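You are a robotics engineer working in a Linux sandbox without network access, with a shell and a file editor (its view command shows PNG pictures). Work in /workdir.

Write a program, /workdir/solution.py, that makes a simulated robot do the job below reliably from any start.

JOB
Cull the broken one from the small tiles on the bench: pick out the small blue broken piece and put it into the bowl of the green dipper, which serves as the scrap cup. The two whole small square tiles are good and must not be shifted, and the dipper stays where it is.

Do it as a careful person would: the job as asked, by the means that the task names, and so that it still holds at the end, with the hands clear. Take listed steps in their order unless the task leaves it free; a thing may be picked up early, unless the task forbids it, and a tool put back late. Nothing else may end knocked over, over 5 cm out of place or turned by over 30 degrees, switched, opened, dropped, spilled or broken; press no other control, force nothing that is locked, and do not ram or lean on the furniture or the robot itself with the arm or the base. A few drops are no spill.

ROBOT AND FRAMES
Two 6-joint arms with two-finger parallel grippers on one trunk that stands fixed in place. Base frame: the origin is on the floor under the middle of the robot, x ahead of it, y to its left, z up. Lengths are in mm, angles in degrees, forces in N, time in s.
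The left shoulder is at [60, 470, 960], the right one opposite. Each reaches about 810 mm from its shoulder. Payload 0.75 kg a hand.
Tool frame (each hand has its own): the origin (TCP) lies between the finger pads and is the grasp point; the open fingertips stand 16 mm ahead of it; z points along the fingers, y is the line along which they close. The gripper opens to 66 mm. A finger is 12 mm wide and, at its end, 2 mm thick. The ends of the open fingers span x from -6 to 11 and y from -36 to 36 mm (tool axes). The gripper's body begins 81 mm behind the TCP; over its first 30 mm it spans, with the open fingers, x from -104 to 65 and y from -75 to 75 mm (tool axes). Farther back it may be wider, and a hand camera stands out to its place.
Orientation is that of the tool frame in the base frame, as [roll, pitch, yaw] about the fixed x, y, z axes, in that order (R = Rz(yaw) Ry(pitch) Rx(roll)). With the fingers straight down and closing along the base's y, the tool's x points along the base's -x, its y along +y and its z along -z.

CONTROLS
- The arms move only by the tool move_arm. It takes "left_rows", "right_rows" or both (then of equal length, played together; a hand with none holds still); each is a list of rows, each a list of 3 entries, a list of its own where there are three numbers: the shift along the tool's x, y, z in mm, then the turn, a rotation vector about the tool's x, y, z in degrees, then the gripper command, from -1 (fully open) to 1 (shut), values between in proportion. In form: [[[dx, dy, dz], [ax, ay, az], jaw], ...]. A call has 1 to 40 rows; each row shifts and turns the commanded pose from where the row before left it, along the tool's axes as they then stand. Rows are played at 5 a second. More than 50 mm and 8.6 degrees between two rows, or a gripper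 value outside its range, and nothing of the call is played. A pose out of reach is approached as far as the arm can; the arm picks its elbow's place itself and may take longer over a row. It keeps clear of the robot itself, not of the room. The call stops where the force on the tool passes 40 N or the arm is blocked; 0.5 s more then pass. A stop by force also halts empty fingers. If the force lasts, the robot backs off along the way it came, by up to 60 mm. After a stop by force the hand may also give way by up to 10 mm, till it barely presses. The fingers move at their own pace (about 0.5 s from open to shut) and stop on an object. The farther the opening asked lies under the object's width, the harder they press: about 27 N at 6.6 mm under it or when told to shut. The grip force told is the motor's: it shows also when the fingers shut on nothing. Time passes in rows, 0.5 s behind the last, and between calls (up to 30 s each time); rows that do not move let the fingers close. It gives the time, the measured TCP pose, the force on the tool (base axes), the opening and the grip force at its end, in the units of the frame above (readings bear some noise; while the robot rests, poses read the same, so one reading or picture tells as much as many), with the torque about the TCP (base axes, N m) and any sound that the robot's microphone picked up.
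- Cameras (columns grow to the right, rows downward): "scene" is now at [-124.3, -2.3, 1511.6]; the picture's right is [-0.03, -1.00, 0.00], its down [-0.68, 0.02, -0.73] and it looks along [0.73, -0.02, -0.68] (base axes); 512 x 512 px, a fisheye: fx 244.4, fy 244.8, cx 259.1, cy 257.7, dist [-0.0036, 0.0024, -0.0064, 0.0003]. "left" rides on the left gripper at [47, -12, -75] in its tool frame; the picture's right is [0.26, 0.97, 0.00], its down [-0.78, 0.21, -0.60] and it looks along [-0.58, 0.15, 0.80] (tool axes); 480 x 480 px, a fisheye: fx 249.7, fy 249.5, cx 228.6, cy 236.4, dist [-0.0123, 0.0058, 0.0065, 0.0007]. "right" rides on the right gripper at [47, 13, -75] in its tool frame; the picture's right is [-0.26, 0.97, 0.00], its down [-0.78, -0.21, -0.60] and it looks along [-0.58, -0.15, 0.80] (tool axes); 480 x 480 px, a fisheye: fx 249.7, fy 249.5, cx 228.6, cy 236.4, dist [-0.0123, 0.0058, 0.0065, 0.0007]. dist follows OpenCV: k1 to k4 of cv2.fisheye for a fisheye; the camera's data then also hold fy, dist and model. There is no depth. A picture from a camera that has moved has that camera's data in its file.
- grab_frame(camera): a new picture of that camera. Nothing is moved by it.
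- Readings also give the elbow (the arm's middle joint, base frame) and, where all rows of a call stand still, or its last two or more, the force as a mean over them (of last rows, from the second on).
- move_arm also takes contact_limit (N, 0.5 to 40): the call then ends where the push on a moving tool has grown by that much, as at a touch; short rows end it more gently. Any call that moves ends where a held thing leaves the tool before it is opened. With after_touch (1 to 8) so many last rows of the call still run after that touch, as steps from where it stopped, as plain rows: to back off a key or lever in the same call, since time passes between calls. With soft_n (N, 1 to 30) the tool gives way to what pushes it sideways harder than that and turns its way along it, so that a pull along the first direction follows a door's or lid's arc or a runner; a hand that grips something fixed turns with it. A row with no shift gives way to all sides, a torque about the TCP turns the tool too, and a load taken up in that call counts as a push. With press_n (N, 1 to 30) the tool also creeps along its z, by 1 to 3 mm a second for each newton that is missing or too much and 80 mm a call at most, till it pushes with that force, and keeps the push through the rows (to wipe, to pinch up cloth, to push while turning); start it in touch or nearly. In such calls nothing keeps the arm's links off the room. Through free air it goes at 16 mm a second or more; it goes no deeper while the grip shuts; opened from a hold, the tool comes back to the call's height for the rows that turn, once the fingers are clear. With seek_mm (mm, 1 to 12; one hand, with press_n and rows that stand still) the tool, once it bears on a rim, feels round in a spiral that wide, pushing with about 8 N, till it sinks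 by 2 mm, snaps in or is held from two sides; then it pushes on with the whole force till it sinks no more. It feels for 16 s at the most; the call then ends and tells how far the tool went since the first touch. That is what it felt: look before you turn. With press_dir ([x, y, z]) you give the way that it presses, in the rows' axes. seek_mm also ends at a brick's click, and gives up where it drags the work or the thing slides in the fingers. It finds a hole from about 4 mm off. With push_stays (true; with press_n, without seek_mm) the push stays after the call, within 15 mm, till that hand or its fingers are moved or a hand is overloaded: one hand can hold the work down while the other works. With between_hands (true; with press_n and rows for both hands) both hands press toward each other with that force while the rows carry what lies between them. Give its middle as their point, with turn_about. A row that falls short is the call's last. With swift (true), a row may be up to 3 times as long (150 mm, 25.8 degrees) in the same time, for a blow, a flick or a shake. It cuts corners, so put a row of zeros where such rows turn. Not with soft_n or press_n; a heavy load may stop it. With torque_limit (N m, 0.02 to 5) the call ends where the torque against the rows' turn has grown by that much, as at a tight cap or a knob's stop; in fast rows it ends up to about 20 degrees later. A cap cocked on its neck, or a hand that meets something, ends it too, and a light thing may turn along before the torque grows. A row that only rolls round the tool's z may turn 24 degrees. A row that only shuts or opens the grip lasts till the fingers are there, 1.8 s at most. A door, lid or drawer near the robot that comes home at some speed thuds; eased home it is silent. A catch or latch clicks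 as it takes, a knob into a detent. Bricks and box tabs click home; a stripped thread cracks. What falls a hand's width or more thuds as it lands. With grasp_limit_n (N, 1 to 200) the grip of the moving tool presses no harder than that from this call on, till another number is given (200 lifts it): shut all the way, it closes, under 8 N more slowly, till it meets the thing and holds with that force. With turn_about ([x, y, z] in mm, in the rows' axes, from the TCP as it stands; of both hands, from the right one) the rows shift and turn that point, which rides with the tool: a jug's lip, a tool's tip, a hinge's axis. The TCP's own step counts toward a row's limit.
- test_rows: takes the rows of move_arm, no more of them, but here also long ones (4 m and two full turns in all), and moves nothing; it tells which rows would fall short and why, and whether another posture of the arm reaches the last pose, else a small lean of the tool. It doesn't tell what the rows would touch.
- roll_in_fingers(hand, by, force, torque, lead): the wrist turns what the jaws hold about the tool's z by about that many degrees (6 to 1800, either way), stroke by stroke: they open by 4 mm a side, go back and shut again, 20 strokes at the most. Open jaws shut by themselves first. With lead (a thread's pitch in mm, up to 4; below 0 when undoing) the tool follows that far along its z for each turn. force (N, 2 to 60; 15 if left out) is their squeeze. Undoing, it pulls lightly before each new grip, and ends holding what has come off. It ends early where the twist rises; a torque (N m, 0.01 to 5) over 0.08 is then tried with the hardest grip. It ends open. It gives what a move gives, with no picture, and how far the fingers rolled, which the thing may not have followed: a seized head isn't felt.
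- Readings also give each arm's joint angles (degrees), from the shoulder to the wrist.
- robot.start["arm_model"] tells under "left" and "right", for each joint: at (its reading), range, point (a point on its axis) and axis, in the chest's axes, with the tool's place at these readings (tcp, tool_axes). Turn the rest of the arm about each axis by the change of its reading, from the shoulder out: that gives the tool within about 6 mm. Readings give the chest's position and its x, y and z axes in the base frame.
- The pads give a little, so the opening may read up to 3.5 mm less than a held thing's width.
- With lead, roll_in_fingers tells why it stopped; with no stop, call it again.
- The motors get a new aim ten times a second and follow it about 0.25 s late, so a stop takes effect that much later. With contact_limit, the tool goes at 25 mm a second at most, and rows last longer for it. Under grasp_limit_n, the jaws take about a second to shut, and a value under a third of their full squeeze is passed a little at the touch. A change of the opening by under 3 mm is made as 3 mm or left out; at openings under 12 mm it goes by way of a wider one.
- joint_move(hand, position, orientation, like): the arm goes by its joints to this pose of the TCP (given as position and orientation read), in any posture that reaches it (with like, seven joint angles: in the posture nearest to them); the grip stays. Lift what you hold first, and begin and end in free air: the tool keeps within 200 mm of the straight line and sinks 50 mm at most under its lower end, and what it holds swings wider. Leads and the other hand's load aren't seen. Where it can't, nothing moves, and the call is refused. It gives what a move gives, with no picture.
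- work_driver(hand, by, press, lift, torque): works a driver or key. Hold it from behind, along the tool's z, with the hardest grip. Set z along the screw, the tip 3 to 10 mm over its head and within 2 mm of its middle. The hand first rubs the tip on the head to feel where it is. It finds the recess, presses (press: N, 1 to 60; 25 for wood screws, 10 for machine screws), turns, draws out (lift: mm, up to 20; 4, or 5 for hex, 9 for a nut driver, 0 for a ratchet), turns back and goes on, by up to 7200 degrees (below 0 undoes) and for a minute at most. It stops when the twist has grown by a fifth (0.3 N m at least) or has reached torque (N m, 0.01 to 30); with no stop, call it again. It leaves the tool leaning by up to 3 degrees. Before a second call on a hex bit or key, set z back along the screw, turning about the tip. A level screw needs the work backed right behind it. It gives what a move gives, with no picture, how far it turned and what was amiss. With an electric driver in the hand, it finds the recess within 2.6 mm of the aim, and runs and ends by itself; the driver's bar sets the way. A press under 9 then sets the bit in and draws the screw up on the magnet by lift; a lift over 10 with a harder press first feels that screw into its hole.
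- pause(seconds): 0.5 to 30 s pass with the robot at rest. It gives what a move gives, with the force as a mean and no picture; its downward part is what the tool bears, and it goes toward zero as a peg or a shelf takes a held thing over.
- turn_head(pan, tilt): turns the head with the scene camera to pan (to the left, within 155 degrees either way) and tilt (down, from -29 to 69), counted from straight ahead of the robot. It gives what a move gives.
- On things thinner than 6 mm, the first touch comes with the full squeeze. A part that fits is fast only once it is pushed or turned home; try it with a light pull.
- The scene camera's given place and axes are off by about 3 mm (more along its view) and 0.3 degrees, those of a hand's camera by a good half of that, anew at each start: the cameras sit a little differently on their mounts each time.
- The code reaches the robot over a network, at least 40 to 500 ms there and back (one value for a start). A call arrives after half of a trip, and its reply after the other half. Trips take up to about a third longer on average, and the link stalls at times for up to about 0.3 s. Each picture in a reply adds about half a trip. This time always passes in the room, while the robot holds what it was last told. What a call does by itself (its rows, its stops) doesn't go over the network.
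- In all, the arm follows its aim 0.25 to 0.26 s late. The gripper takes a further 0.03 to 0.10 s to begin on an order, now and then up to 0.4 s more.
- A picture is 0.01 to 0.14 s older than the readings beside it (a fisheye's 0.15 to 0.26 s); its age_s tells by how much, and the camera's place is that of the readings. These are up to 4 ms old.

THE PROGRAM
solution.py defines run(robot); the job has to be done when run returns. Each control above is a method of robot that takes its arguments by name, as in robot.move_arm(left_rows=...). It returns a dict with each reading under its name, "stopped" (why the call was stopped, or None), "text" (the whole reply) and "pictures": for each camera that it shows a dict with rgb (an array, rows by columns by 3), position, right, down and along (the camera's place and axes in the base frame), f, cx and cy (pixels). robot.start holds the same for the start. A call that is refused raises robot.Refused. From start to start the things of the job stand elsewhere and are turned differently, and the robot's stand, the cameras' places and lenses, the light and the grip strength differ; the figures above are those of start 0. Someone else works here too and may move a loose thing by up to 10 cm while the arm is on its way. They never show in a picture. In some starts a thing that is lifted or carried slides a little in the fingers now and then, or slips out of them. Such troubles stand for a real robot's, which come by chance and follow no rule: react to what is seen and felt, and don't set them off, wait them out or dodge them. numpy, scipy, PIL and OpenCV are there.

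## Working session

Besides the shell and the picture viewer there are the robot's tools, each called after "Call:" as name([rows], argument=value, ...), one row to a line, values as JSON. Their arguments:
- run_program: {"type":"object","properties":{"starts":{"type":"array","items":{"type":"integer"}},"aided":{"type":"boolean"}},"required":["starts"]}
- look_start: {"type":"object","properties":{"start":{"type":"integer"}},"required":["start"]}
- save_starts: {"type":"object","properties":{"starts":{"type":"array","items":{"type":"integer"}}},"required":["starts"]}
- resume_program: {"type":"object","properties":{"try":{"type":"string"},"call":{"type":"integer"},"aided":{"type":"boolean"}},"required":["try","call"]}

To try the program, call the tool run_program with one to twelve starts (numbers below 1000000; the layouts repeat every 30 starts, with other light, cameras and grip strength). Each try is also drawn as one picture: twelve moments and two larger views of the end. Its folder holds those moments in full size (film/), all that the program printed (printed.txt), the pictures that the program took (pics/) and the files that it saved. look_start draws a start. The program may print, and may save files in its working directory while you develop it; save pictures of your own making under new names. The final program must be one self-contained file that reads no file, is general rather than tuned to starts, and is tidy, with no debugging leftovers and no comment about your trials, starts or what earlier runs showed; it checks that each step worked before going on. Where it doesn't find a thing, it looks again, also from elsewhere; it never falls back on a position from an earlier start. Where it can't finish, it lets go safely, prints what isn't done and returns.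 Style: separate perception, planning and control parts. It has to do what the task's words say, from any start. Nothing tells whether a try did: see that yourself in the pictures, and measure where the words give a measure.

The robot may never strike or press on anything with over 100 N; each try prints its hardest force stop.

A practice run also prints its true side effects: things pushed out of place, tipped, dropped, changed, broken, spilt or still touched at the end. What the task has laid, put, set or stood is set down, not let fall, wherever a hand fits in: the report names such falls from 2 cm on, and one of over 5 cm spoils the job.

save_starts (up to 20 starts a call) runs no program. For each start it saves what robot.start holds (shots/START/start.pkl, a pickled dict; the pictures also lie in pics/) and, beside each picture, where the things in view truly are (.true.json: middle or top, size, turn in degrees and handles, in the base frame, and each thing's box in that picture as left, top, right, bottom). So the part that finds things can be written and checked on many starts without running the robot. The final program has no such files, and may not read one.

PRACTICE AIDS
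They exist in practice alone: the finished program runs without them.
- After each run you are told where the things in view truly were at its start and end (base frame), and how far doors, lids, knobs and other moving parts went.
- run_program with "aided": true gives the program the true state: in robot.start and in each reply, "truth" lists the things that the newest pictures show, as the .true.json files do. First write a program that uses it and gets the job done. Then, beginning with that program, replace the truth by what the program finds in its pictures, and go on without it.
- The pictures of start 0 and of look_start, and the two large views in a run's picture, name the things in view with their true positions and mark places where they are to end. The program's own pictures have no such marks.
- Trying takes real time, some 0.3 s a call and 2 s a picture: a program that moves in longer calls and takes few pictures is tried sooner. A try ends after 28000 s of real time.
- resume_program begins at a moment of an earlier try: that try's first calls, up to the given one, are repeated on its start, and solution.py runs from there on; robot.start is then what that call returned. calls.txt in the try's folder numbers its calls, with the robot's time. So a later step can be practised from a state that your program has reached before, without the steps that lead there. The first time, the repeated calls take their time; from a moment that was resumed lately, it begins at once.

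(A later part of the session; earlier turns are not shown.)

```bash
cd /workdir/dev; wc -l p*.py shim.py; cat build.sh; cat p0_head.py p1_perc.py
```

```text
  115 p0_head.py
  480 p1_perc.py
  462 p2_plan.py
  406 p3_ctrl.py
   77 shim.py
 1540 total
cd /workdir/dev; cat p0_head.py p1_perc.py p2_plan.py p3_ctrl.py > S.py
if [ "$1" = final ]; then grep -v '# DEV$' S.py > ../solution.py; else cat S.py shim.py > ../solution.py; fi
python3 -c "import ast;ast.parse(open('../solution.py').read())"
"""Cull the blue broken tile piece into the bowl of the green dipper.

The bowl's mouth is hardly wider than the piece, so a hand that holds the piece by
its edges cannot reach in. One hand therefore lifts it by its edges, the other takes
it over by its faces and lowers it end first to the bottom of the bowl.

Lengths are in mm. A pose is a 4 x 4 matrix, in the base frame unless named otherwise.
"""
import itertools
from dataclasses import dataclass, replace

import cv2
import numpy as np
from scipy.optimize import least_squares, minimize
from scipy.spatial.transform import Rotation

# ----------------------------------------------------------------------------------
# Shapes and geometry
# ----------------------------------------------------------------------------------

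AHEAD, LEFT, UP = np.eye(3)
BENCH_Z = 850.0
TILES_Z = BENCH_Z + 32  # the top of the two stacked tiles
TILE_WIDTH = 100.0

# The piece is a prism. Its frame: the origin is the centre of mass, x runs along the
# long side to the sharp corner, y across to the blunt corner, z through the faces.
PIECE_OUTLINE = np.array([(-30.6, -17.6), (34.7, -17.6), (12.0, 26.0), (-23.0, 15.8)])
PIECE_THICKNESS = 18.0
PIECE_CORNERS = np.array([(x, y, side * PIECE_THICKNESS / 2)
                          for side in (-1, 1) for x, y in PIECE_OUTLINE])
PIECE_SIDES = np.roll(PIECE_OUTLINE, -1, 0) - PIECE_OUTLINE
PIECE_NORMALS = np.array([(0, 0, -1), (0, 0, 1)]
                         + [np.array([dy, -dx, 0]) / np.hypot(dx, dy) for dx, dy in PIECE_SIDES])
PIECE_FACE_DISTANCES = (PIECE_CORNERS @ PIECE_NORMALS.T).max(0)
# Each edge: its two corners and its two faces.
PIECE_EDGES = np.array([edge for i in range(4) for edge in (
    (i, (i + 1) % 4, 0, 2 + i), (4 + i, 4 + (i + 1) % 4, 1, 2 + i), (i, 4 + i, 2 + i, 2 + (i - 1) % 4))])

# The bowl's frame: the origin is the middle of the mouth, z points out of it.
MOUTH_RADIUS = 38.0
CIRCLE = np.array([(np.cos(a), np.sin(a), 0) for a in np.arange(72) * np.pi / 36])
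RIM = MOUTH_RADIUS * CIRCLE
BOWL_RADIUS = 46.0
BOWL_INSIDE = np.array([(38, 0), (42, -14), (44, -30), (43, -44), (38, -55), (32, -60),
                        (24, -63), (0, -63)], float)
BELLY_DEPTH = 32.0
MOUTH_Z = BENCH_Z + 70

FULL_OPENING = 66.0
FINGER_TIP = 16.0
PAD_X = 3.0
CAMERA = np.array([47.0, 0.0, -75.0])


def finger_section(back):
    """A finger's half width and thickness, this far behind its tip."""
    return 6 + 0.22 * back, np.minimum(2 + 0.38 * back, 22)


def unit(v):
    v = np.asarray(v, float)
    return v / (np.linalg.norm(v, axis=-1, keepdims=True) + 1e-12)


def make_pose(rotation=np.eye(3), position=(0, 0, 0)):
    pose = np.eye(4)
    pose[:3, :3], pose[:3, 3] = rotation, position
    return pose


def axes_from(z, x):
    """The rotation with this z axis whose x axis is as near to x as can be."""
    z = unit(z)
    y = unit(np.cross(z, x))
    return np.column_stack([np.cross(y, z), y, z])


def turn(vector):
    return Rotation.from_rotvec(vector).as_matrix()


def turn_between(a, b):
    """The rotation vector, in base axes, that takes pose a's axes to pose b's."""
    return Rotation.from_matrix(b[:3, :3] @ a[:3, :3].T).as_rotvec()


def turn_onto(a, b):
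    """The smallest rotation vector that takes direction a to direction b."""
    return unit(np.cross(a, b)) * angle_between(a, b)


def nudged(pose, shift=(0, 0, 0), rotation=(0, 0, 0)):
    """The pose shifted, and turned about its own origin, along the base axes."""
    return make_pose(turn(rotation) @ pose[:3, :3], pose[:3, 3] + shift)


def transform(pose, points):
    return np.asarray(points, float) @ pose[:3, :3].T + pose[:3, 3]


def angle_between(a, b):
    return np.arccos(np.clip(unit(a) @ unit(b), -1, 1))


def distance(a, b):
    return np.linalg.norm(a[:3, 3] - b[:3, 3])


def levelled(piece):
    """The pose of a resting piece, without the slight tilt that comes of the camera's error."""
    down = piece[:3, :3] @ PIECE_NORMALS[(PIECE_NORMALS @ piece[2, :3]).argmin()]
    return nudged(piece, rotation=turn_onto(down, -UP)) if angle_between(down, -UP) < 0.22 else piece


# ----------------------------------------------------------------------------------
# Perception
# ----------------------------------------------------------------------------------

MAP_STEP = 2.0


def bench_grid(z):
    """Points at one height all over the part of the bench that is worked on."""
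    x, y = np.meshgrid(np.arange(340, 690, MAP_STEP), np.arange(-460, 280, MAP_STEP), indexing="ij")
    return np.stack([x, y, np.full_like(x, z)], -1)


class View:
    """One fisheye picture, colour balanced, with the pose of its camera."""

    def __init__(self, picture, opening=FULL_OPENING, held=None):
        # Of a hand's camera: the tool's pose, its opening, and the piece's pose in it.
        self.tool, self.opening, self.held = None, opening, held
        self.pose = make_pose(axes_from(picture["along"], picture["right"]), picture["position"])
        self.origin = self.pose[:3, 3]
        self.focal = np.array([picture["f"], picture.get("fy", picture["f"])])
        self.centre = np.array([picture["cx"], picture["cy"]])
        self.lens = np.r_[np.asarray(picture.get("dist", np.zeros(4)))[::-1], 1.0]
        self.rgb = np.asarray(picture["rgb"], np.float32)
        self.rgb = self._balanced(self.rgb)

    def _balanced(self, rgb):
        """Take out the colour cast: the commonest tint of the grey bench, or else of the whole picture."""
        smooth = cv2.blur(rgb, (3, 3))
        bench = bench_grid(BENCH_Z)[::4, ::4].reshape(-1, 3)
        columns, rows = self.project(bench[~self.hides(bench)]).astype(int).T
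        for pixels in (smooth[rows, columns], smooth[::5, ::5].reshape(-1, 3)):
            high, low = pixels.max(1), pixels.min(1)
            grey = pixels[(high - low < 0.3 * high) & (high > 95) & (high < 245)]
            if len(grey) > 200:
                break
        else:
            return rgb
        tints = grey / grey.mean(1, keepdims=True)
        apart = np.linalg.norm(tints[::len(tints) // 200 + 1, None] - tints, axis=2)
        commonest = (np.exp(-(apart / 0.015) ** 2) @ grey.mean(1) ** 4).argmax()
        cast = np.median(tints[apart[commonest] < 0.02], axis=0)
        clipped = np.clip((rgb.min(2, keepdims=True) - 215) / 35, 0, 1)
        return (rgb / cast * (1 - clipped) + rgb * clipped).astype(np.float32)

    def project(self, points):
        q = (np.asarray(points, float) - self.origin) @ self.pose[:3, :3]
        radius = np.hypot(q[..., 0], q[..., 1]) + 1e-9
        theta = np.arctan2(radius, q[..., 2])
        bent = theta * np.polyval(self.lens, theta ** 2)
        return q[..., :2] * (bent / radius)[..., None] * self.focal + self.centre

    def ray(self, pixels):
        m = (np.asarray(pixels, float) - self.centre) / self.focal
        bent = np.linalg.norm(m, axis=-1, keepdims=True) + 1e-9
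        theta = bent
        for _ in range(6):
            theta = bent / np.polyval(self.lens, theta ** 2)
        return np.concatenate([m * np.sin(theta) / bent, np.cos(theta)], -1) @ self.pose[:3, :3].T

    def from_above(self, z):
        """The bench's grid at this height, and the colour seen at each of its points."""
        grid = bench_grid(z)
        pixels = self.project(grid).astype(np.float32)
        return grid, cv2.remap(self.rgb, pixels[..., 0], pixels[..., 1], cv2.INTER_LINEAR)

    def hides(self, points):
        """Which points lie outside the picture or behind the fingers of the camera's hand."""
        pixels = self.project(points)
        size = np.array(self.rgb.shape[1::-1])
        hidden = ((pixels < 3) | (pixels > size - 4)).any(1)
        hidden |= np.linalg.norm(pixels - self.centre, axis=1) > 1.08 * self.focal[0]
        if self.tool is not None:
            sight = np.linspace(self.origin, points, 40)[10:-1]
            x, y, z = np.moveaxis(transform(np.linalg.inv(self.tool), sight), -1, 0)
            half_width, thickness = finger_section(FINGER_TIP - z)
            out = np.abs(y) - self.opening / 2
            hidden |= ((z < FINGER_TIP + 2) & (np.abs(x - PAD_X) < half_width + 3)
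                       & (out > -1) & (out < thickness + 3)).any(0)
        return hidden


class CloseUp:
    """A distortion-free crop of a view around a point, at a fixed scale there."""

    SCALE = 2.0  # pixels per mm

    def __init__(self, view, target, reach):
        self.origin = view.origin
        self.axes = axes_from(target - view.origin, view.pose[:3, 0])
        self.focal = self.SCALE * np.linalg.norm(target - view.origin)
        self.middle = int(reach * self.SCALE)
        steps = np.arange(2 * self.middle + 1)
        source = view.project(self.origin + self.ray(np.stack(np.meshgrid(steps, steps), -1)))
        source = source.astype(np.float32)
        rgb = cv2.remap(view.rgb, source[..., 0], source[..., 1], cv2.INTER_LINEAR)
        self.rgb = cv2.GaussianBlur(rgb, (0, 0), 0.8)

    def project(self, points):
        q = (points - self.origin) @ self.axes
        return q[..., :2] / np.maximum(q[..., 2:], 1.0) * self.focal + self.middle

    def ray(self, pixels):
        m = (np.asarray(pixels, float) - self.middle) / self.focal
        return unit(np.concatenate([m, np.ones_like(m[..., :1])], -1)) @ self.axes.T

    def point(self, pixels):
        """The points seen at these pixels, taken to be as far off as the target."""
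        return self.origin + self.ray(pixels) * self.focal / self.SCALE

    def sample(self, pixels):
        pixels = pixels.astype(np.float32)
        return cv2.remap(self.rgb, pixels[..., 0], pixels[..., 1], cv2.INTER_LINEAR)


def blueness(rgb, brightness=0):
    """How blue each pixel is for its own brightness, or for the given one if it is darker."""
    red, green, blue = np.moveaxis(rgb, -1, 0)
    return (blue - red - 2 * np.maximum(green - blue, 0)) / (np.maximum(blue, brightness) + 60)


def greenness(rgb):
    red, green, blue = np.moveaxis(rgb, -1, 0)
    return (green - np.maximum(red, blue)) / (green + 25)


def orangeness(rgb):
    red, green, blue = np.moveaxis(rgb, -1, 0)
    return (np.minimum(red, 1.3 * green) - blue - 2 * np.maximum(green - red, 0)) / (red + 60)


def blurred(image, mm):
    return cv2.GaussianBlur(image, (0, 0), mm / MAP_STEP)


def blobs(mask, gap):
    """The pixels (column, row) of each patch of the mask; gaps this wide are bridged."""
    joined = cv2.dilate(mask.astype(np.uint8), np.ones((gap, gap), np.uint8))
    count, labels = cv2.connectedComponents(joined)
    found = [np.argwhere(mask & (labels == i))[:, ::-1] for i in range(1, count)]
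    return sorted(found, key=len, reverse=True)


def peak(grid, score, least):
    """The point of the grid with the highest score, if that is high enough."""
    log('      peak %.3f' % score.max())  # DEV
    return grid[np.unravel_index(score.argmax(), score.shape)] if score.max() > least else None


def spot_tiles(view):
    """The middle of the stacked tiles: four orange corners, with no orange between or around them."""
    grid, rgb = view.from_above(TILES_Z)
    orange = np.maximum(blurred(orangeness(rgb), 4), 0)

    def around(radius, directions):
        return [np.roll(orange, np.round(radius * d / MAP_STEP).astype(int), (0, 1)) for d in directions[:, :2]]

    scores = []
    for first in range(0, 18, 3):
        corners, sides = CIRCLE[first::18], CIRCLE[(first + 9) % 18::18]
        outside = np.median(around(0.7 * TILE_WIDTH, sides) + around(0.9 * TILE_WIDTH, corners), 0)
        scores.append(np.min(around(0.5 * TILE_WIDTH, corners), 0) - orange - outside)
    return peak(grid, blurred(np.max(scores, 0), 3), 0.08)


def spot_piece(view):
    """Roughly where the piece lies: the spot of its size that is bluest against its surroundings."""
    grid, rgb = view.from_above(TILES_Z + PIECE_THICKNESS / 2)
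    blue = np.maximum(blueness(rgb), 0)
    return peak(grid, blurred(blue, 8) - 1.5 * blurred(blue, 40), 0.06)


def spot_bowl(view):
    """Roughly where the bowl's mouth is: the middle of the deepest green."""
    grid, rgb = view.from_above(MOUTH_Z)
    green = blurred(greenness(rgb), 5)
    log('      green %.3f' % green.max())  # DEV
    cells = blobs(green > max(0.65 * green.max(), 0.15), 5)
    if not cells or len(cells[0]) * MAP_STEP ** 2 < 600:
        return None
    return grid[cells[0][:, 1], cells[0][:, 0]].mean(0)


def resting_poses(place):
    """The ways the piece can rest around a place: on either face or on a side."""
    return [make_pose(turn(UP * yaw) @ axes_from(-down, AHEAD + LEFT).T, place)
            for down in PIECE_NORMALS for yaw in np.arange(8) * np.pi / 4]


@dataclass
class Doubt:
    """How far a guessed pose may be off: shifts and turns along these axes."""
    shift: tuple
    degrees: tuple
    axes: np.ndarray

    def apply(self, pose, x):
        return nudged(pose, self.axes @ (x[:3] * self.shift),
                      self.axes @ np.radians(x[3:] * self.degrees))


@dataclass
class Sighting:
    """A fitted pose, the share of its outline that was seen, and a score to compare fits by."""
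    pose: np.ndarray
    quality: float
    score: float = 0.0


class PieceFitter:
    """Fits the piece's prism to a close-up: first to its blue, then to its edges."""

    DIRECTIONS = np.array([(np.cos(a), np.sin(a)) for a in np.arange(32) * np.pi / 16])
    STEP = 0.5  # pixels between samples across an edge

    def __init__(self, view, place):
        self.view = view
        self.crop = CloseUp(view, place, 75)
        self.threshold, self.brightness = 0.08, 0
        self.blue = self._blue_patch()
        if self.blue is not None:
            # The dark fingers mirror the blue; against the piece's brightness that counts for little.
            colours = self.crop.rgb[self.blue[:, 1], self.blue[:, 0]]
            self.brightness = np.median(colours[:, 2])
            self.threshold = max(0.08, 0.35 * np.percentile(blueness(colours), 90))
            self.blue = self._blue_patch()
        if self.blue is not None:
            self.extent = np.percentile(self.blue @ self.DIRECTIONS.T, 99.5, axis=0)

    def _blue_patch(self):
        patches = blobs(blueness(self.crop.rgb, self.brightness) > self.threshold, 9)
        return max((pixels for pixels in patches if len(pixels) > 100), key=self._prominence, default=None)

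    def _prominence(self, pixels):
        off = np.linalg.norm(pixels.mean(0) - self.crop.middle) / CloseUp.SCALE
        return len(pixels) / (1 + (off / 35) ** 2)

    def fit(self, guesses, doubt):
        """The best fit that starts from one of the guessed poses, or None."""
        if self.blue is None:
            return None
        rough = sorted((self._fit_blue(guess, doubt) for guess in guesses), key=lambda fit: fit[0])
        starts = [(guess, x) for _, guess, x in rough[:8]]
        if len(guesses) == 1:
            starts.append((guesses[0], np.zeros(6)))
        _, _, guess, x = max((self._fit_edges(guess, doubt, x) for guess, x in starts), key=lambda fit: fit[0])
        # A side face is easily missed or taken for a wider one: try the neighbouring fits too.
        nearer = 14 * unit(self.view.origin - guess[:3, 3]) @ doubt.axes / doubt.shift
        steps = np.vstack([np.r_[nearer, 0, 0, 0], 1.2 * np.eye(6)[3:]])
        score, quality, _, x = max((self._fit_edges(guess, doubt, x + step) for step in (0, *steps, *-steps)),
                                   key=lambda fit: fit[0])
        return Sighting(doubt.apply(guess, x), quality, score)

    def _spare(self, pose):
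        """By how many pixels the prism reaches beyond the blue, in each direction."""
        corners = self.crop.project(transform(pose, PIECE_CORNERS))
        return (corners @ self.DIRECTIONS.T).max(0) - self.extent

    def _fit_blue(self, guess, doubt):
        def residuals(x):
            spare = self._spare(doubt.apply(guess, x))
            return np.r_[np.where(spare < 0, spare / 2, 0.6 * np.log1p(np.abs(spare) / 4)), x]

        result = least_squares(residuals, np.zeros(6), method="lm", max_nfev=70)
        return result.cost, guess, result.x

    def _visible_edges(self, pose):
        """Points on the edges in sight, their directions, and how much each one counts."""
        eye = transform(np.linalg.inv(pose), self.crop.origin)
        facing = (PIECE_NORMALS @ eye - PIECE_FACE_DISTANCES) / np.linalg.norm(eye)
        corners = self.crop.project(transform(pose, PIECE_CORNERS))
        samples = []
        for a, b, *faces in PIECE_EDGES:
            low, high = np.sort(facing[faces])
            # The far edge of a face that is seen at a graze cannot be told from the near one.
            if high < 0.1:
                continue
            count = int(np.linalg.norm(corners[a] - corners[b]) / 6)
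            side = PIECE_CORNERS[b] - PIECE_CORNERS[a]
            samples += [(*(PIECE_CORNERS[a] + side * (i + 0.5) / count), *unit(side), low < 0.1)
                        for i in range(count)]
        samples = np.reshape(samples, (-1, 7))
        shown = ~self.view.hides(transform(pose, samples[:, :3]))
        return samples[shown, :3], samples[shown, 3:6], samples[shown, 6] > 0

    def _edge_strength(self, pose, points, along, outline, reach):
        """How well each offset across the edges looks like an edge of the piece."""
        pixels = self.crop.project(transform(pose, points))
        tangent = unit(self.crop.project(transform(pose, points + along)) - pixels)
        normal = tangent[:, ::-1] * (1, -1)
        normal *= np.sign(((pixels - self.crop.project(pose[:3, 3])) * normal).sum(1, keepdims=True))
        offsets = np.arange(-reach - 5, reach + 5.1, self.STEP)
        line = pixels[:, None] + normal[:, None] * offsets[:, None]
        colour = np.mean([self.crop.sample(line + tangent[:, None] * s) for s in (-4, -2, 0, 2, 4)], 0)
        tone = np.log(colour + 30)
        change = tone[:, 13:-7] - tone[:, 7:-13] - 0.22 * (tone[:, 20:] - tone[:, :-20])
        shade = change.mean(2, keepdims=True)
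        strength = np.sqrt(shade[..., 0] ** 2 + 2 * ((change - shade) ** 2).sum(2))
        peak = strength >= cv2.dilate(strength, np.ones((1, 9), np.uint8))
        # The piece is blue or grey, never warm or green, and nothing beside it is blue.
        blue = blueness(colour, self.brightness)
        own = np.clip(1 + (blue + 0.08) / 0.15, 0.05, 1)
        foreign = np.clip(1 - (blue - self.threshold) / 0.1, 0.2, 1)
        likely = np.minimum(own[:, :-20], own[:, 3:-17]) * np.where(outline[:, None], foreign[:, 20:], own[:, 20:])
        return pixels, normal, offsets[10:-10], peak * likely * strength / (strength + 0.04)

    def _fit_edges(self, guess, doubt, x):
        """Score, share of the outline matched, guess and parameters of the nearest fit."""
        for reach in (10, 7, 5, 3, 3):
            pose = doubt.apply(guess, x)
            points, along, outline = self._visible_edges(pose)
            if len(points) < 8:
                return -np.inf, 0.0, guess, x
            pixels, normal, offsets, strength = self._edge_strength(pose, points, along, outline, reach)
            best = (strength * np.exp(-(offsets / reach) ** 2)).argmax(1)
            weight = strength[np.arange(len(best)), best]
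            edge = pixels + normal * offsets[best, None]

            def misses(x):
                seen = self.crop.project(transform(doubt.apply(guess, x), points))
                return ((seen - edge) * normal).sum(1)

            def residuals(x):
                miss = misses(x)
                robust = np.sign(miss) * np.sqrt(np.log1p((miss * 3 / reach) ** 2))
                overflow = np.minimum(self._spare(doubt.apply(guess, x)) + 3, 0)
                return np.r_[1.5 * weight * robust, overflow / 2, x]

            x = least_squares(residuals, x, method="lm", max_nfev=28).x
        match = weight * np.exp(-(misses(x) / 1.5) ** 2)
        overflow = np.maximum(-self._spare(doubt.apply(guess, x)) - 3, 0).mean()
        score = (match - np.where(outline, 0.3, 0.2)).sum() - 10 * overflow - 0.5 * x @ x
        quality = (match[outline] > 0.3).sum() / max(outline.sum(), 15) - 0.2 * overflow
        return score, quality, guess, x


def likelier(usual, unusual):
    """The usual sighting, unless it is poor and the one that the function gives is clearly better."""
    if usual is None or usual.quality > 0.8:
        return usual
    other = unusual()
    return other if other.score > usual.score + 7 else usual


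def find_resting_piece(view, place):
    """The pose of the piece that rests near a place, any way up; it may lean on something."""
    fitter = PieceFitter(view, place)
    if fitter.blue is None:
        return None
    ray = fitter.crop.ray(fitter.blue.mean(0))
    guesses = resting_poses(view.origin + ray * np.linalg.norm(place - view.origin))
    return likelier(fitter.fit(guesses, Doubt((15, 15, 15), (3, 3, 20), np.eye(3))),
                    lambda: fitter.fit(guesses, Doubt((15, 15, 15), (18, 18, 20), np.eye(3))))


def track_piece(view, guess, shift, degrees):
    """The pose of the piece, known to within about so many mm and degrees."""
    doubt = Doubt(np.ones(3) * shift, np.ones(3) * degrees, guess[:3, :3])
    return PieceFitter(view, guess[:3, 3]).fit([guess], doubt)


def track_resting_piece(view, piece):
    """The pose of the piece that rests about so."""
    doubt = Doubt((6, 6, 6), (2.5, 2.5, 4), np.eye(3))
    return PieceFitter(view, piece[:3, 3]).fit([levelled(piece)], doubt)


def track_held_piece(view):
    """The pose of the piece in the camera's own hand, where it can only slide between the pads."""
    guess, axes = view.tool @ view.held, view.tool[:3, :3]
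    pad = np.array([PAD_X, 0, FINGER_TIP / 2])
    swung = [view.tool @ make_pose(turn(LEFT * angle), pad) @ nudged(view.held, -pad)
             for angle in np.radians(np.arange(-75, 76, 15))]
    fitter = PieceFitter(view, guess[:3, 3])
    return likelier(fitter.fit([guess], Doubt((4, 1.5, 4), (1, 5, 1), axes)),
                    lambda: fitter.fit(swung, Doubt((10, 1.5, 10), (2, 10, 2), axes)))


class Rim:
    """The bowl's rim in one view: where the green of the inside ends at the pale lip."""

    def __init__(self, view, place):
        self.view = view
        self.crop = CloseUp(view, place, 95)
        found = np.vstack([self._border(level) for level in (0.2, 0.36, 0.5)])
        found = found[np.unique(found[:, :2] // 2.5, axis=0, return_index=True)[1]]
        # The bowl's outside is never as deep a green as most of its inside.
        self.pixels, self.weights = found[:, :2], np.clip((found[:, 2] - 0.15) / 0.25, 0.2, 1)

    def _border(self, level):
        """Column, row and inner greenness of each clear step on the border of this much green."""
        green = greenness(self.crop.rgb)
        mask = np.zeros(green.shape, np.uint8)
        for patch in blobs(green > level, 3):
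            mask[patch[:, 1], patch[:, 0]] = len(patch) > 300
        contours = cv2.findContours(mask, cv2.RETR_EXTERNAL, cv2.CHAIN_APPROX_NONE)[0]
        if not contours:
            return np.zeros((0, 3))
        pixels = np.vstack(contours)[:, 0]
        slope_y, slope_x = np.gradient(cv2.GaussianBlur(mask.astype(np.float32), (0, 0), 3))
        normal = -unit(np.stack([slope_x, slope_y], -1)[pixels[:, 1], pixels[:, 0]])
        offsets = np.arange(-6, 6.1, 0.5)
        colour = self.crop.sample(pixels[:, None] + normal[:, None] * offsets[:, None])
        green = greenness(colour)
        each, at = np.arange(len(pixels)), (green[:, :-8] - green[:, 8:]).argmax(1)
        inner, outer = colour[each, at], colour[each, at + 8]
        edge = pixels + normal * offsets[at + 4, None]
        clear = (greenness(inner) - greenness(outer) > 0.04 + 0.15 * greenness(inner))
        clear &= (outer[:, 0] > inner[:, 0] + 8) & (blueness(outer) < 0.08) & ~self._covered(edge + 3 * normal)
        return np.column_stack([edge, greenness(inner)])[clear]

    def _covered(self, pixels):
        covered = self.view.hides(self.crop.point(pixels))
        if self.view.held is not None:
            covered |= self._beyond(pixels, transform(self.view.tool @ self.view.held, PIECE_CORNERS)) < 4
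        return covered

    def _beyond(self, pixels, points):
        """How far each pixel lies outside the convex picture of these points."""
        extent = (self.crop.project(points) @ CIRCLE.T[:2]).max(0)
        return (pixels @ CIRCLE.T[:2] - extent).max(1)

    def misses(self, bowl):
        return self._beyond(self.pixels, transform(bowl, RIM))

    def middle(self):
        return self.crop.point(np.average(self.pixels, 0, self.weights ** 3))

    def share_matched(self, bowl):
        matched = self.pixels[np.abs(self.misses(bowl)) < 2] - self.crop.project(bowl[:3, 3])
        return len(np.unique(np.arctan2(matched[:, 1], matched[:, 0]) // (np.pi / 12))) / 24


def find_bowl(views, guess, shift, degrees):
    """The bowl's pose, known to within about so many mm and degrees.

    One view leaves two mirrored tilts open; several views share the tilt and settle it.
    """
    rims = [Rim(view, guess[:3, 3]) for view in views]
    if min(len(rim.pixels) for rim in rims) < 25:
        return None
    doubt = Doubt(np.ones(3) * shift, (degrees, degrees, 0), guess[:3, :3])

    def poses(x):
        return [doubt.apply(guess, np.r_[place, x[:2], 0]) for place in x[2:].reshape(-1, 3)]

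    def residuals(x, tolerance):
        parts = [x]
        for rim, pose in zip(rims, poses(x)):
            miss = rim.misses(pose)
            parts.append(0.35 * rim.weights * np.sign(miss) * np.sqrt(np.log1p((miss / tolerance) ** 2)))
        return np.concatenate(parts)

    def settle(x):
        for tolerance in (8, 3, 1.5):
            result = least_squares(residuals, x, args=(tolerance,), method="lm", max_nfev=25 * len(x))
            x = result.x
        return result

    seen = np.concatenate([(rim.middle() - guess[:3, 3]) @ doubt.axes / shift for rim in rims])
    tilts = [(0, 0)] if len(views) == 1 else CIRCLE[::18, :2]
    starts = [np.zeros(2 + len(seen))] + [np.r_[tilt, seen] for tilt in tilts]
    found = poses(min(map(settle, starts), key=lambda result: result.cost).x)
    place = np.mean([pose[:3, 3] for pose in found], axis=0)
    return Sighting(make_pose(found[0][:3, :3], place), min(map(Rim.share_matched, rims, found)))


def lies_in_bowl(piece, bowl):
    return np.linalg.norm((piece[:3, 3] - transform(bowl, -BELLY_DEPTH * UP))[:2]) < MOUTH_RADIUS


def piece_in_bowl(view, bowl):
    """Whether a good part of the piece's blue is seen through the bowl's mouth."""
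    x, y = np.meshgrid(*[np.arange(-MOUTH_RADIUS, MOUTH_RADIUS)] * 2)
    mouth = transform(bowl, np.stack([x, y, 0 * x], -1)[np.hypot(x, y) < 0.9 * MOUTH_RADIUS])
    columns, rows = view.project(mouth[~view.hides(mouth)]).round().astype(int).T
    blue = blueness(cv2.blur(view.rgb, (3, 3))[rows, columns], 80) > 0.1
    log('      blue', blue.sum())  # DEV
    return blue.sum() > 120
```

```bash
cd /workdir/dev; cat p2_plan.py
```

```text
# ----------------------------------------------------------------------------------
# Planning
# ----------------------------------------------------------------------------------

LOOKING_Z = 975.0
HANDOVER_Z = 995.0
TRAVEL_Z = 1020.0
EDGE_OPENING = 60.0
FACE_OPENING = 52.0
RELEASE_PLAY = 7.0
TIP_CLEARANCE = 5.0
FLOOR_GAP = 6.0
BODY_ROOM = 24.0
FOREARM_ROOM = 62.0
ROOM_IN_RESERVE = 18.0
DETOUR_COST = 120.0  # of a grip from which the piece has to be laid down and taken again

# The hand behind its fingers, in the tool frame: knuckles, rail, camera and the box opposite.
HAND_BODY = np.array([(0, y, -55) for y in (-65, 65)]
                     + list(itertools.product((-22, 22), (-75, -38, 0, 38, 75), (-81, -111)))
                     + list(itertools.product((65,), (-20, 20), (-70, -100)))
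                     + list(itertools.product((-104, -65), (-22, 22), (-85, -130))), float)


class Surroundings:
    """What the arms keep clear of, as upright blocks with rounded corners."""

    # Each block: x, y, half length, half width, heading, corner radius, top.
    BENCH = np.array([(0, 0, 2000, 2000, 0, 0, BENCH_Z)])
    # Measured from the middle of the stacked tiles.
    WORKPLACE = np.array([
        (0, 0, 50, 50, 0, 0, TILES_Z),                       # the tiles
        (288, -5, 164, 328, 0, 0, 974),                      # the upturned tray
        (250, -40, 0, 0, 0, 170, 998),                       # the lid on it
        (110, -67, 125, 13, 1.13, 0, 1015),                  # the stick on the lid
        (330, 100, 160, 400, 0, 0, 1050),                    # the things farther back
        (33, 577, 0, 0, 0, 210, 997),                        # the basin
        (-25, 404, 55, 5, -0.17, 12, 1068),                  # its handle
        (-62, 430, 0, 0, 0, 16, 1091)])                      # the ladle in it

    def __init__(self):
        self.tiles = None
        self.blocks = self.fixed = self.BENCH

    def place_tiles(self, tiles):
        self.tiles = tiles
        self.blocks = self.fixed = np.vstack([self.BENCH, self.WORKPLACE + np.r_[tiles[:2], np.zeros(5)]])

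    def place_dipper(self, bowl):
        belly, lean = transform(bowl, -BELLY_DEPTH * UP), bowl[:3, 2] * (1, 1, 0)
        handle = belly + 85 * unit(lean)
        self.blocks = np.vstack([
            self.fixed,
            (*belly[:2], 0, 0, 0, BOWL_RADIUS + 3, bowl[2, 3] + MOUTH_RADIUS * np.linalg.norm(lean)),
            (*handle[:2], 60, 14, np.arctan2(lean[1], lean[0]), 0, BENCH_Z + 40)])

    def clearance(self, points, first_block=0):
        """How far each point is from the nearest block."""
        x, y, length, width, heading, radius, top = self.blocks[first_block:].T
        local = ((points[:, :1] - x) + 1j * (points[:, 1:2] - y)) * np.exp(-1j * heading)
        beside = self._outside(np.abs(local.real) - length, np.abs(local.imag) - width) - radius
        return self._outside(beside, points[:, 2:] - top).min(1)

    @staticmethod
    def _outside(a, b):
        return np.hypot(np.maximum(a, 0), np.maximum(b, 0)) + np.minimum(np.maximum(a, b), 0)


class Kinematics:
    """Tells how comfortably an arm, elbow up, reaches a pose of its tool."""

    def __init__(self, model, chest, surroundings):
        shoulder, elbow, wrist = np.array(model["point"])[[1, 3, 5]]
        self.surroundings = surroundings
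        self.shoulder = shoulder + chest
        self.side = np.sign(shoulder[1])
        self.upper = np.linalg.norm(elbow - shoulder)
        self.fore = np.linalg.norm(wrist - elbow)
        self.hand = np.linalg.norm(model["tcp"] - wrist)

    def _links(self, tool):
        """From shoulder to wrist, the elbow's axis, and the forearm's direction."""
        to_wrist = tool[:3, 3] - self.hand * tool[:3, 2] - self.shoulder
        span, across = np.linalg.norm(to_wrist), unit(np.cross(UP, to_wrist))
        cosine = min((span ** 2 + self.fore ** 2 - self.upper ** 2) / (2 * span * self.fore), 1)
        forearm = (cosine * to_wrist + np.sqrt(1 - cosine ** 2) * np.cross(across, to_wrist)) / span
        return to_wrist, across, forearm

    def posture(self, tool):
        """Reach to spare in mm, and the wrist's twist, bend and roll in degrees."""
        to_wrist, across, forearm = self._links(tool)
        hinge = unit(np.cross(forearm, tool[:3, 2]))
        twist = np.arctan2(np.cross(across, hinge) @ forearm, across @ hinge)
        roll = np.arctan2(np.cross(hinge, tool[:3, 1]) @ tool[:3, 2], hinge @ tool[:3, 1])
        bend = angle_between(forearm, tool[:3, 2])
        return (self.upper + self.fore - np.linalg.norm(to_wrist), *np.degrees([twist, bend, roll]))

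    def room(self, tool):
        """How much more room than they need the hand's body and the forearm have."""
        to_wrist, _, forearm = self._links(tool)
        along = self.shoulder + to_wrist - np.linspace(0, self.fore, 16)[:, None] * forearm
        return (self.surroundings.clearance(transform(tool, HAND_BODY)).min() - BODY_ROOM,
                self.surroundings.clearance(along).min() - FOREARM_ROOM)

    def passes(self, poses):
        """Whether the arm gets through these poses, if need be with less room than it likes."""
        return all(min(self.room(pose)) > -ROOM_IN_RESERVE for pose in poses)

    def margins(self, tool, spare_wanted):
        """How far the pose is from each of the arm's limits and from the things around."""
        spare, twist, bend, roll = self.posture(tool)
        return np.r_[spare - spare_wanted, 75 - abs(twist), bend - 22, 118 - bend, 160 - abs(roll),
                     self.room(tool)]

    def strain(self, tool, spare_wanted=25):
        """Zero for a pose well within reach and clear of things, growing with what it lacks."""
        return np.maximum(-self.margins(tool, spare_wanted), 0).sum()

    def awkwardness(self, tool):
        """By how many degrees the wrist leaves the range where it can follow any small correction."""
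        _, twist, bend, roll = self.posture(tool)
        return np.maximum([abs(twist) - 50, 42 - bend, abs(roll) - 135], 0)

    def _within_reach(self, tool):
        """The pose, drawn towards the shoulder if the arm would be at full stretch."""
        to_wrist = self._links(tool)[0]
        excess = np.linalg.norm(to_wrist) - (self.upper + self.fore - 9)
        return nudged(tool, -unit(to_wrist) * max(excess, 0))

    def turning_points(self, start, goal):
        """Poses on the way that keep the wrist from rolling through its end stop."""
        first, last = self.posture(start)[3], self.posture(goal)[3]
        if abs(last - first) < 120:
            return []
        z = unit(start[:3, 2] + goal[:3, 2])
        middle = make_pose(axes_from(z, start[:3, 0]), (start[:3, 3] + goal[:3, 3]) / 2)
        roll = np.radians((first + last) / 2 - self.posture(middle)[3])
        return [nudged(middle, rotation=z * roll)]

    def path(self, start, goals, pace):
        """Poses at most pace mm apart that lead through the goals, easing off at each."""
        poses = []
        for goal in goals:
            shift, swing = (goal - start)[:3, 3], turn_between(start, goal)
            count = max(np.linalg.norm(shift) / pace, np.degrees(np.linalg.norm(swing)) / 8)
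            share = np.linspace(0, 1, int(np.ceil(1.25 * count)) + 2)[1:]
            share -= 0.25 * np.sin(2 * np.pi * share) / (2 * np.pi)
            poses += [self._within_reach(nudged(start, shift * s, swing * s)) for s in share]
            start = poses[-1]
        return poses

    def outward(self, place):
        """The level direction from the shoulder to a place."""
        return unit((place - self.shoulder) * (1, 1, 0))

    def leaning(self, place, lean, roll):
        """Tool axes that lean away from the shoulder; unrolled, the camera is on the near side."""
        outward = self.outward(place)
        return axes_from(outward * np.sin(lean) - UP * np.cos(lean), -outward) @ turn(UP * roll)

    def parking_pose(self):
        return make_pose(axes_from(-UP, -AHEAD), (280, 270 * self.side, 1140))


@dataclass
class Grip:
    """A tool pose in the piece's frame, and whether it takes the faces or the edges."""
    pose: np.ndarray
    by_faces: bool

    def width(self):
        return np.ptp(PIECE_CORNERS @ PIECE_NORMALS[0 if self.by_faces else 2])

    def opening(self):
        return FACE_OPENING if self.by_faces else EDGE_OPENING

    def seated(self, held):
        """The piece's pose in the tool frame once the pads have squared and centred it."""
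        normal = held[:3, :3] @ PIECE_NORMALS[0 if self.by_faces else 2]
        held = nudged(held, rotation=turn_onto(normal, LEFT * np.sign(normal[1])))
        across = transform(held, PIECE_CORNERS)[:, 1]
        return nudged(held, -LEFT * (across.min() + across.max()) / 2)


def backed_off(tool, gap):
    return nudged(tool, -gap * tool[:3, 2])


def raised_to(tool, z):
    return nudged(tool, UP * max(z - tool[2, 3], 0))


def finger_points(opening):
    """Points along the edges of both fingers, in the tool frame."""
    back = np.arange(0, 72, 3.0)
    half_width, thickness = finger_section(back)
    return np.vstack([np.column_stack([PAD_X + edge * half_width,
                                       side * (opening / 2 + outer * thickness),
                                       FINGER_TIP - back])
                      for side in (-1, 1) for edge in (-1, 1) for outer in (0, 1)])


def edge_grip(face, camera_side, lean, slant):
    """Across the long side and the blunt corner, the fingertips just short of the far face."""
    z = np.array([-np.sin(lean), 0, -face * np.cos(lean)])
    rotation = turn(AHEAD * face * slant) @ axes_from(z, AHEAD * camera_side)
    pose = make_pose(rotation, (10.0, 4.2, 0) - rotation @ (PAD_X, 0, FINGER_TIP - 6))
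    lowest = (transform(pose, finger_points(EDGE_OPENING))[:, 2] * face).min()
    return Grip(nudged(pose, UP * face * (TIP_CLEARANCE - PIECE_THICKNESS / 2 - lowest)), False)


def face_grip(camera_side, heading=np.radians(14)):
    """On both faces, from the wide end, the fingertips just short of the centre of mass."""
    z = np.array([np.cos(heading), np.sin(heading), 0])
    rotation = axes_from(z, np.cross(UP, z) * camera_side)
    return Grip(make_pose(rotation, (0, 1, 0) - rotation @ (PAD_X, 0, FINGER_TIP + 5)), True)


def cheapest(options):
    """The best of options that each begin with their cost."""
    return min(options, key=lambda option: option[0])


def plan_route(kinematics, start, goal, held):
    """Poses that lead up, across and down, just high enough to pass over everything, or None."""
    tips = finger_points(FULL_OPENING)[::24]
    if held is not None:
        tips = np.vstack([tips, transform(held, PIECE_CORNERS)])
    options = []
    for z in np.arange(TRAVEL_Z, 1200, 25):
        first, last = raised_to(start, z), raised_to(goal, z)
        stops = [first, *kinematics.turning_points(first, last), last]
        room = min(min(*kinematics.room(pose), kinematics.surroundings.clearance(transform(pose, tips)).min() - 25)
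                   for pose in kinematics.path(stops[0], stops[1:], 25))
        options.append((0.05 * z - min(room, 10), stops + [goal]))
        if room > 10:
            break
    route = cheapest(options)[1]
    return route if kinematics.passes(kinematics.path(route[0], route[1:], 25)) else None


def plan_viewpoint(kinematics, place, look=0):
    """The cost of a tool pose from which the hand's camera looks down on a place, and the pose.

    Each further look prefers another side for the camera.
    """
    sides = (LEFT * kinematics.side, -AHEAD, -LEFT * kinematics.side)
    options = []
    for lean, side, rise in itertools.product(np.radians(np.arange(15, 56, 5)), range(3), (0, 25, 50, 75)):
        z = kinematics.leaning(place, lean, 0)[:, 2]
        tool = make_pose(axes_from(z, sides[side]), place + z * (LOOKING_Z + rise - place[2]) / z[2])
        options.append((kinematics.strain(tool) + 10 * lean + 0.2 * rise + 12 * (side != look), tool))
    return cheapest(options)


def plan_overviews(kinematics):
    """Tool poses from which the hand's camera sees much of the bench."""
    rotation = axes_from(0.35 * AHEAD - UP, LEFT * kinematics.side)
    return [make_pose(rotation, (470, y * kinematics.side, 1130)) for y in (130, 0)]


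def plan_bowl_views(kinematics, bowl):
    """The cost of two tool poses side by side that see into the bowl past the fingers, and the poses."""
    sights = 210 * unit([(-0.12, across * kinematics.side, 1) for across in (0.45, -0.33)])
    options = []
    for lean, roll in itertools.product(np.radians(np.arange(0, 51, 10)), np.radians(np.arange(-150, 151, 30))):
        rotation = kinematics.leaning(bowl[:3, 3], lean, roll)
        tools = [make_pose(rotation, bowl[:3, 3] - rotation @ (sight + CAMERA)) for sight in sights]
        slant = angle_between(-rotation @ sights.sum(0), bowl[:3, 2])
        low = max(990 - min(tool[2, 3] for tool in tools), 0)
        options.append((sum(map(kinematics.strain, tools)) + low + 25 * slant + 4 * abs(roll), tools))
    return cheapest(options)


def leaves_room_for_taker(held):
    """Whether a hand that holds the piece so by its edges stays clear of the wide end."""
    return held[2, 0] < 0.05


def possible_grips(piece):
    """Each grip from above with its cost: by the edges if the piece lies, by the faces if it stands."""
    if abs(piece[2, 2]) > 0.7:
        for camera_side, lean, slant in itertools.product((-1, 1), range(-45, 46, 5), (-6.5, 0, 6.5)):
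            grip = edge_grip(np.sign(piece[2, 2]), camera_side, *np.radians([lean, slant]))
            detour = not leaves_room_for_taker(np.linalg.inv(grip.pose))
            yield abs(lean - 15) + abs(slant) + DETOUR_COST * detour, grip
    else:
        for camera_side, heading in itertools.product((-1, 1), range(0, 360, 10)):
            grip = face_grip(camera_side, np.radians(heading))
            lean = np.degrees(angle_between((piece @ grip.pose)[:3, 2], -UP))
            if lean < 50:
                yield lean / 2 + np.ptp(PIECE_CORNERS @ grip.pose[:3, 0]), grip


def plan_pick(kinematics, piece):
    """The cost and the grip for lifting the piece from where it rests."""
    piece, options = levelled(piece), []
    for cost, grip in possible_grips(piece):
        tool = piece @ grip.pose
        strain = kinematics.strain(tool) + kinematics.strain(backed_off(tool, 45))
        fingers = transform(tool, finger_points(grip.opening()))
        cramp = max(-kinematics.surroundings.clearance(fingers, 1).min(), 0)
        options.append((cost + 3 * strain + 3 * cramp + abs(kinematics.posture(tool)[3]) / 10, grip))
    return cheapest(options)


def plan_laying_down(kinematics, picker, held, grip):
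    """A tool pose that leaves the piece flat on a clear spot, where the picker can take it again."""
    surroundings = kinematics.surroundings
    spots = list(itertools.product(surroundings.tiles[0] + np.arange(-30, 50, 25), range(-270, 131, 20)))
    outline = np.vstack([transform(held, PIECE_CORNERS), finger_points(grip.opening())[::5]])
    # Set down aslant, the piece sinks onto a face when the fingers open.
    if grip.by_faces:
        downs = [(0, (0, side * 0.7, 1)) for side in (-1, 1)]
    else:
        downs = [(abs(tilt), turn(LEFT * np.radians(tilt)) @ held[:3, 2] * np.sign(held[2, 2]))
                 for tilt in (-22, 0, 22)]
    options = []
    for (cost, down), yaw in itertools.product(downs, np.radians(np.arange(0, 360, 24))):
        rotation = turn(UP * yaw) @ turn(turn_onto(down, -UP))
        piece = make_pose(rotation) @ held
        face = np.sign(piece[2, 2])
        flat = turn(turn_onto(face * piece[:3, 2], UP)) @ piece[:3, :3]
        height = BENCH_Z + 3 - transform(piece, PIECE_CORNERS)[:, 2].min()
        taking = edge_grip(face, 1, np.radians(25), 0).pose
        for x, y in spots:
            tool = make_pose(rotation, (x - piece[0, 3], y - piece[1, 3], height))
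            spot = make_pose(flat, (x, y, BENCH_Z + PIECE_THICKNESS / 2))
            cramp = max(15 - surroundings.clearance(transform(tool, outline), 1).min(), 0)
            far = max(25 - picker.posture(spot @ taking)[0], 0)
            options.append((cost + 8 * cramp + 6 * kinematics.strain(tool, 15) + 2 * far, tool, spot))
    options.sort(key=lambda option: option[0])
    return cheapest((cost + plan_pick(picker, spot)[0], tool) for cost, tool, spot in options[:25])[1]


def room_for_fingers(rim, opening):
    """How far each point of the rim (in the tool frame) is from the outside of the fingers."""
    half_width, thickness = finger_section(np.maximum(FINGER_TIP - rim[:, 2], 0))
    beyond = np.column_stack([np.abs(rim[:, 0] - PAD_X) - half_width,
                              np.abs(rim[:, 1]) - opening / 2 - thickness, rim[:, 2] - FINGER_TIP])
    return np.linalg.norm(np.maximum(beyond, 0), axis=1) + np.minimum(beyond[:, :2].max(1), 0)


def room_for_corners(corners, way):
    """How far each corner (in the bowl's frame) passes inside the rim on its way in."""
    crossing = (corners - corners[:, 2:] * way / way[2])[:, :2]
    slant = unit(crossing) @ way[:2] / way[2]
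    return (MOUTH_RADIUS - np.linalg.norm(crossing, axis=1)) / np.hypot(1, slant)


def floor_gap(points):
    """How far each point (in the bowl's frame) is from the floor and the lower wall."""
    section = np.column_stack([np.hypot(points[:, 0], points[:, 1]), points[:, 2]])
    inward = unit(np.diff(BOWL_INSIDE, axis=0))[:, ::-1] * (1, -1)
    gap = ((section[:, None] - BOWL_INSIDE[1:]) * inward).sum(2).min(1)
    return np.maximum(gap, points[:, 2] + 25)


@dataclass
class Lowering:
    """Where the tool lets go, the straight way there, the piece's depth and its room at the rim."""
    tool: np.ndarray
    way: np.ndarray
    depth: float
    room: float
    cost: float = 0.0
    parameters: np.ndarray = None

    def short_of(self, gap):
        return nudged(self.tool, -gap * self.way)


def plan_lowering(kinematics, bowl, held, width, earlier=None, rotation=None):
    """A deep and roomy place in the bowl, or None.

    With an earlier plan, the new one keeps near it; with a rotation too, the tool
    keeps these axes and the earlier way.
    """
    corners = transform(held, PIECE_CORNERS)
    to_bowl, outward = np.linalg.inv(bowl), kinematics.outward(bowl[:3, 3])
    sideways = unit(np.cross(UP, bowl[:3, 2]))
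    belly = transform(bowl, -BELLY_DEPTH * UP)
    free = rotation is None

    # x: the piece's place in the bowl, the room left, the tool's lean and roll, the way's lean.
    def lowering(x):
        if free:
            axes = axes_from(np.array([x[4], x[5], -60]), -outward) @ turn(UP * x[6] / 60)
            way = axes @ unit([x[7], x[8], 60])
        else:
            axes, way = rotation, earlier.way
        tool = make_pose(axes, transform(bowl, x[:3]) - axes @ held[:3, 3])
        return Lowering(tool, way, -bowl[2, :3] @ x[:3], x[3])

    def margins(x):
        plan = lowering(x)
        inside = to_bowl @ plan.tool
        placed = transform(inside, corners)
        rim = transform(np.linalg.inv(inside), RIM)
        passing = np.vstack([rim + gap * plan.way @ plan.tool[:3, :3] for gap in (0, 25)])
        values = [room_for_fingers(passing, width + RELEASE_PLAY) - plan.room,
                  room_for_corners(placed, plan.way @ bowl[:3, :3]) - plan.room,
                  floor_gap(placed) - FLOOR_GAP]
        if free:
            values += [kinematics.margins(plan.short_of(gap), 22) for gap in (0, 45, 90)]
        return np.concatenate(values)

    def cost(x):
        # The round-bottomed dipper rolls if the piece comes to lie to one side of its handle.
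        aside = (transform(bowl, x[:3]) - belly) @ sideways
        value = bowl[2, :3] @ x[:3] - 8 * x[3] + 0.32 * x[3] ** 2 + 0.08 * aside ** 2
        if free:
            value += ((x[4:6] - 12 * outward[:2]) ** 2).sum() / 250 + x[6] ** 2 / 6000 + x[7:] @ x[7:] / 100
            # The camera has to see into the mouth all the way.
            camera = transform(to_bowl @ lowering(x).tool, CAMERA)
            value += 60 * max(angle_between(camera, UP) - 0.7, 0) ** 2
        return value

    starts = [np.r_[0, 0, -20, 2, 25 * outward[:2], roll, 0, 0] for roll in (-150, -80, 0, 80, 150)]
    bounds = [(-20, 20), (-20, 20), (-45, 10), (1, 13), (-90, 90), (-90, 90), (-180, 180), (-25, 25), (-25, 25)]
    if not free:
        starts, bounds = [(0, 0, -10, 2), (0, 0, -25, 2)], bounds[:4]
    elif earlier is not None:
        starts = [earlier.parameters, np.r_[0, 0, -20, 2, earlier.parameters[4:7], 0, 0]]
        bounds[6] = earlier.parameters[6] + np.array([-30, 30])
    found = [minimize(cost, x, method="SLSQP", bounds=bounds, constraints={"type": "ineq", "fun": margins},
                      options={"maxiter": 50, "ftol": 0.01, "eps": 0.02}).x for x in starts]
    x = min(found, key=lambda x: cost(x) - 20 * min(margins(x).min(), 0))
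    return replace(lowering(x), cost=cost(x), parameters=x) if margins(x).min() > -2 else None


def plan_takings(both_kinematics, bowl):
    """For each arm, the face grips that get the piece deep enough into the bowl, each after its cost."""
    plans = [[(plan_lowering(kinematics, bowl, np.linalg.inv(grip.pose), grip.width()), grip)
              for grip in (face_grip(-1), face_grip(1))] for kinematics in both_kinematics]
    deepest = max((plan.depth for each in plans for plan, _ in each if plan), default=0)
    return [[(plan.cost, grip) for plan, grip in each if plan and plan.depth >= min(deepest, 10)]
            for each in plans]


def plan_handover(giver, taker, held, takings):
    """The giving tool's pose and the taking grip: low over the bench and easy for both wrists."""
    along = unit((0, -taker.side, -0.9))
    below = unit(np.cross(along, AHEAD) * -taker.side)
    usual = make_pose(axes_from(below * np.sign(held[2, 2]), along),
                      (giver.surroundings.tiles[0], -20 * taker.side, HANDOVER_Z))
    freedom = Doubt((3, 8, 2), (3, 3, 3), np.eye(3))

    def residuals(x, grip):
        piece = freedom.apply(usual, x)
        giving, taking = piece @ np.linalg.inv(held), piece @ grip.pose
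        margins = np.r_[giver.margins(giving, 30), taker.margins(taking, 45),
                        taker.margins(backed_off(taking, 80), 15)] - 10
        return np.r_[x, np.minimum(margins, 0), giver.awkwardness(giving) / 3, taker.awkwardness(taking) / 2]

    options = []
    for cost, grip in takings:
        result = least_squares(residuals, np.zeros(6), args=(grip,), max_nfev=25)
        options.append((cost + result.cost / 5, freedom.apply(usual, result.x) @ np.linalg.inv(held), grip))
    return cheapest(options)[1:]
```

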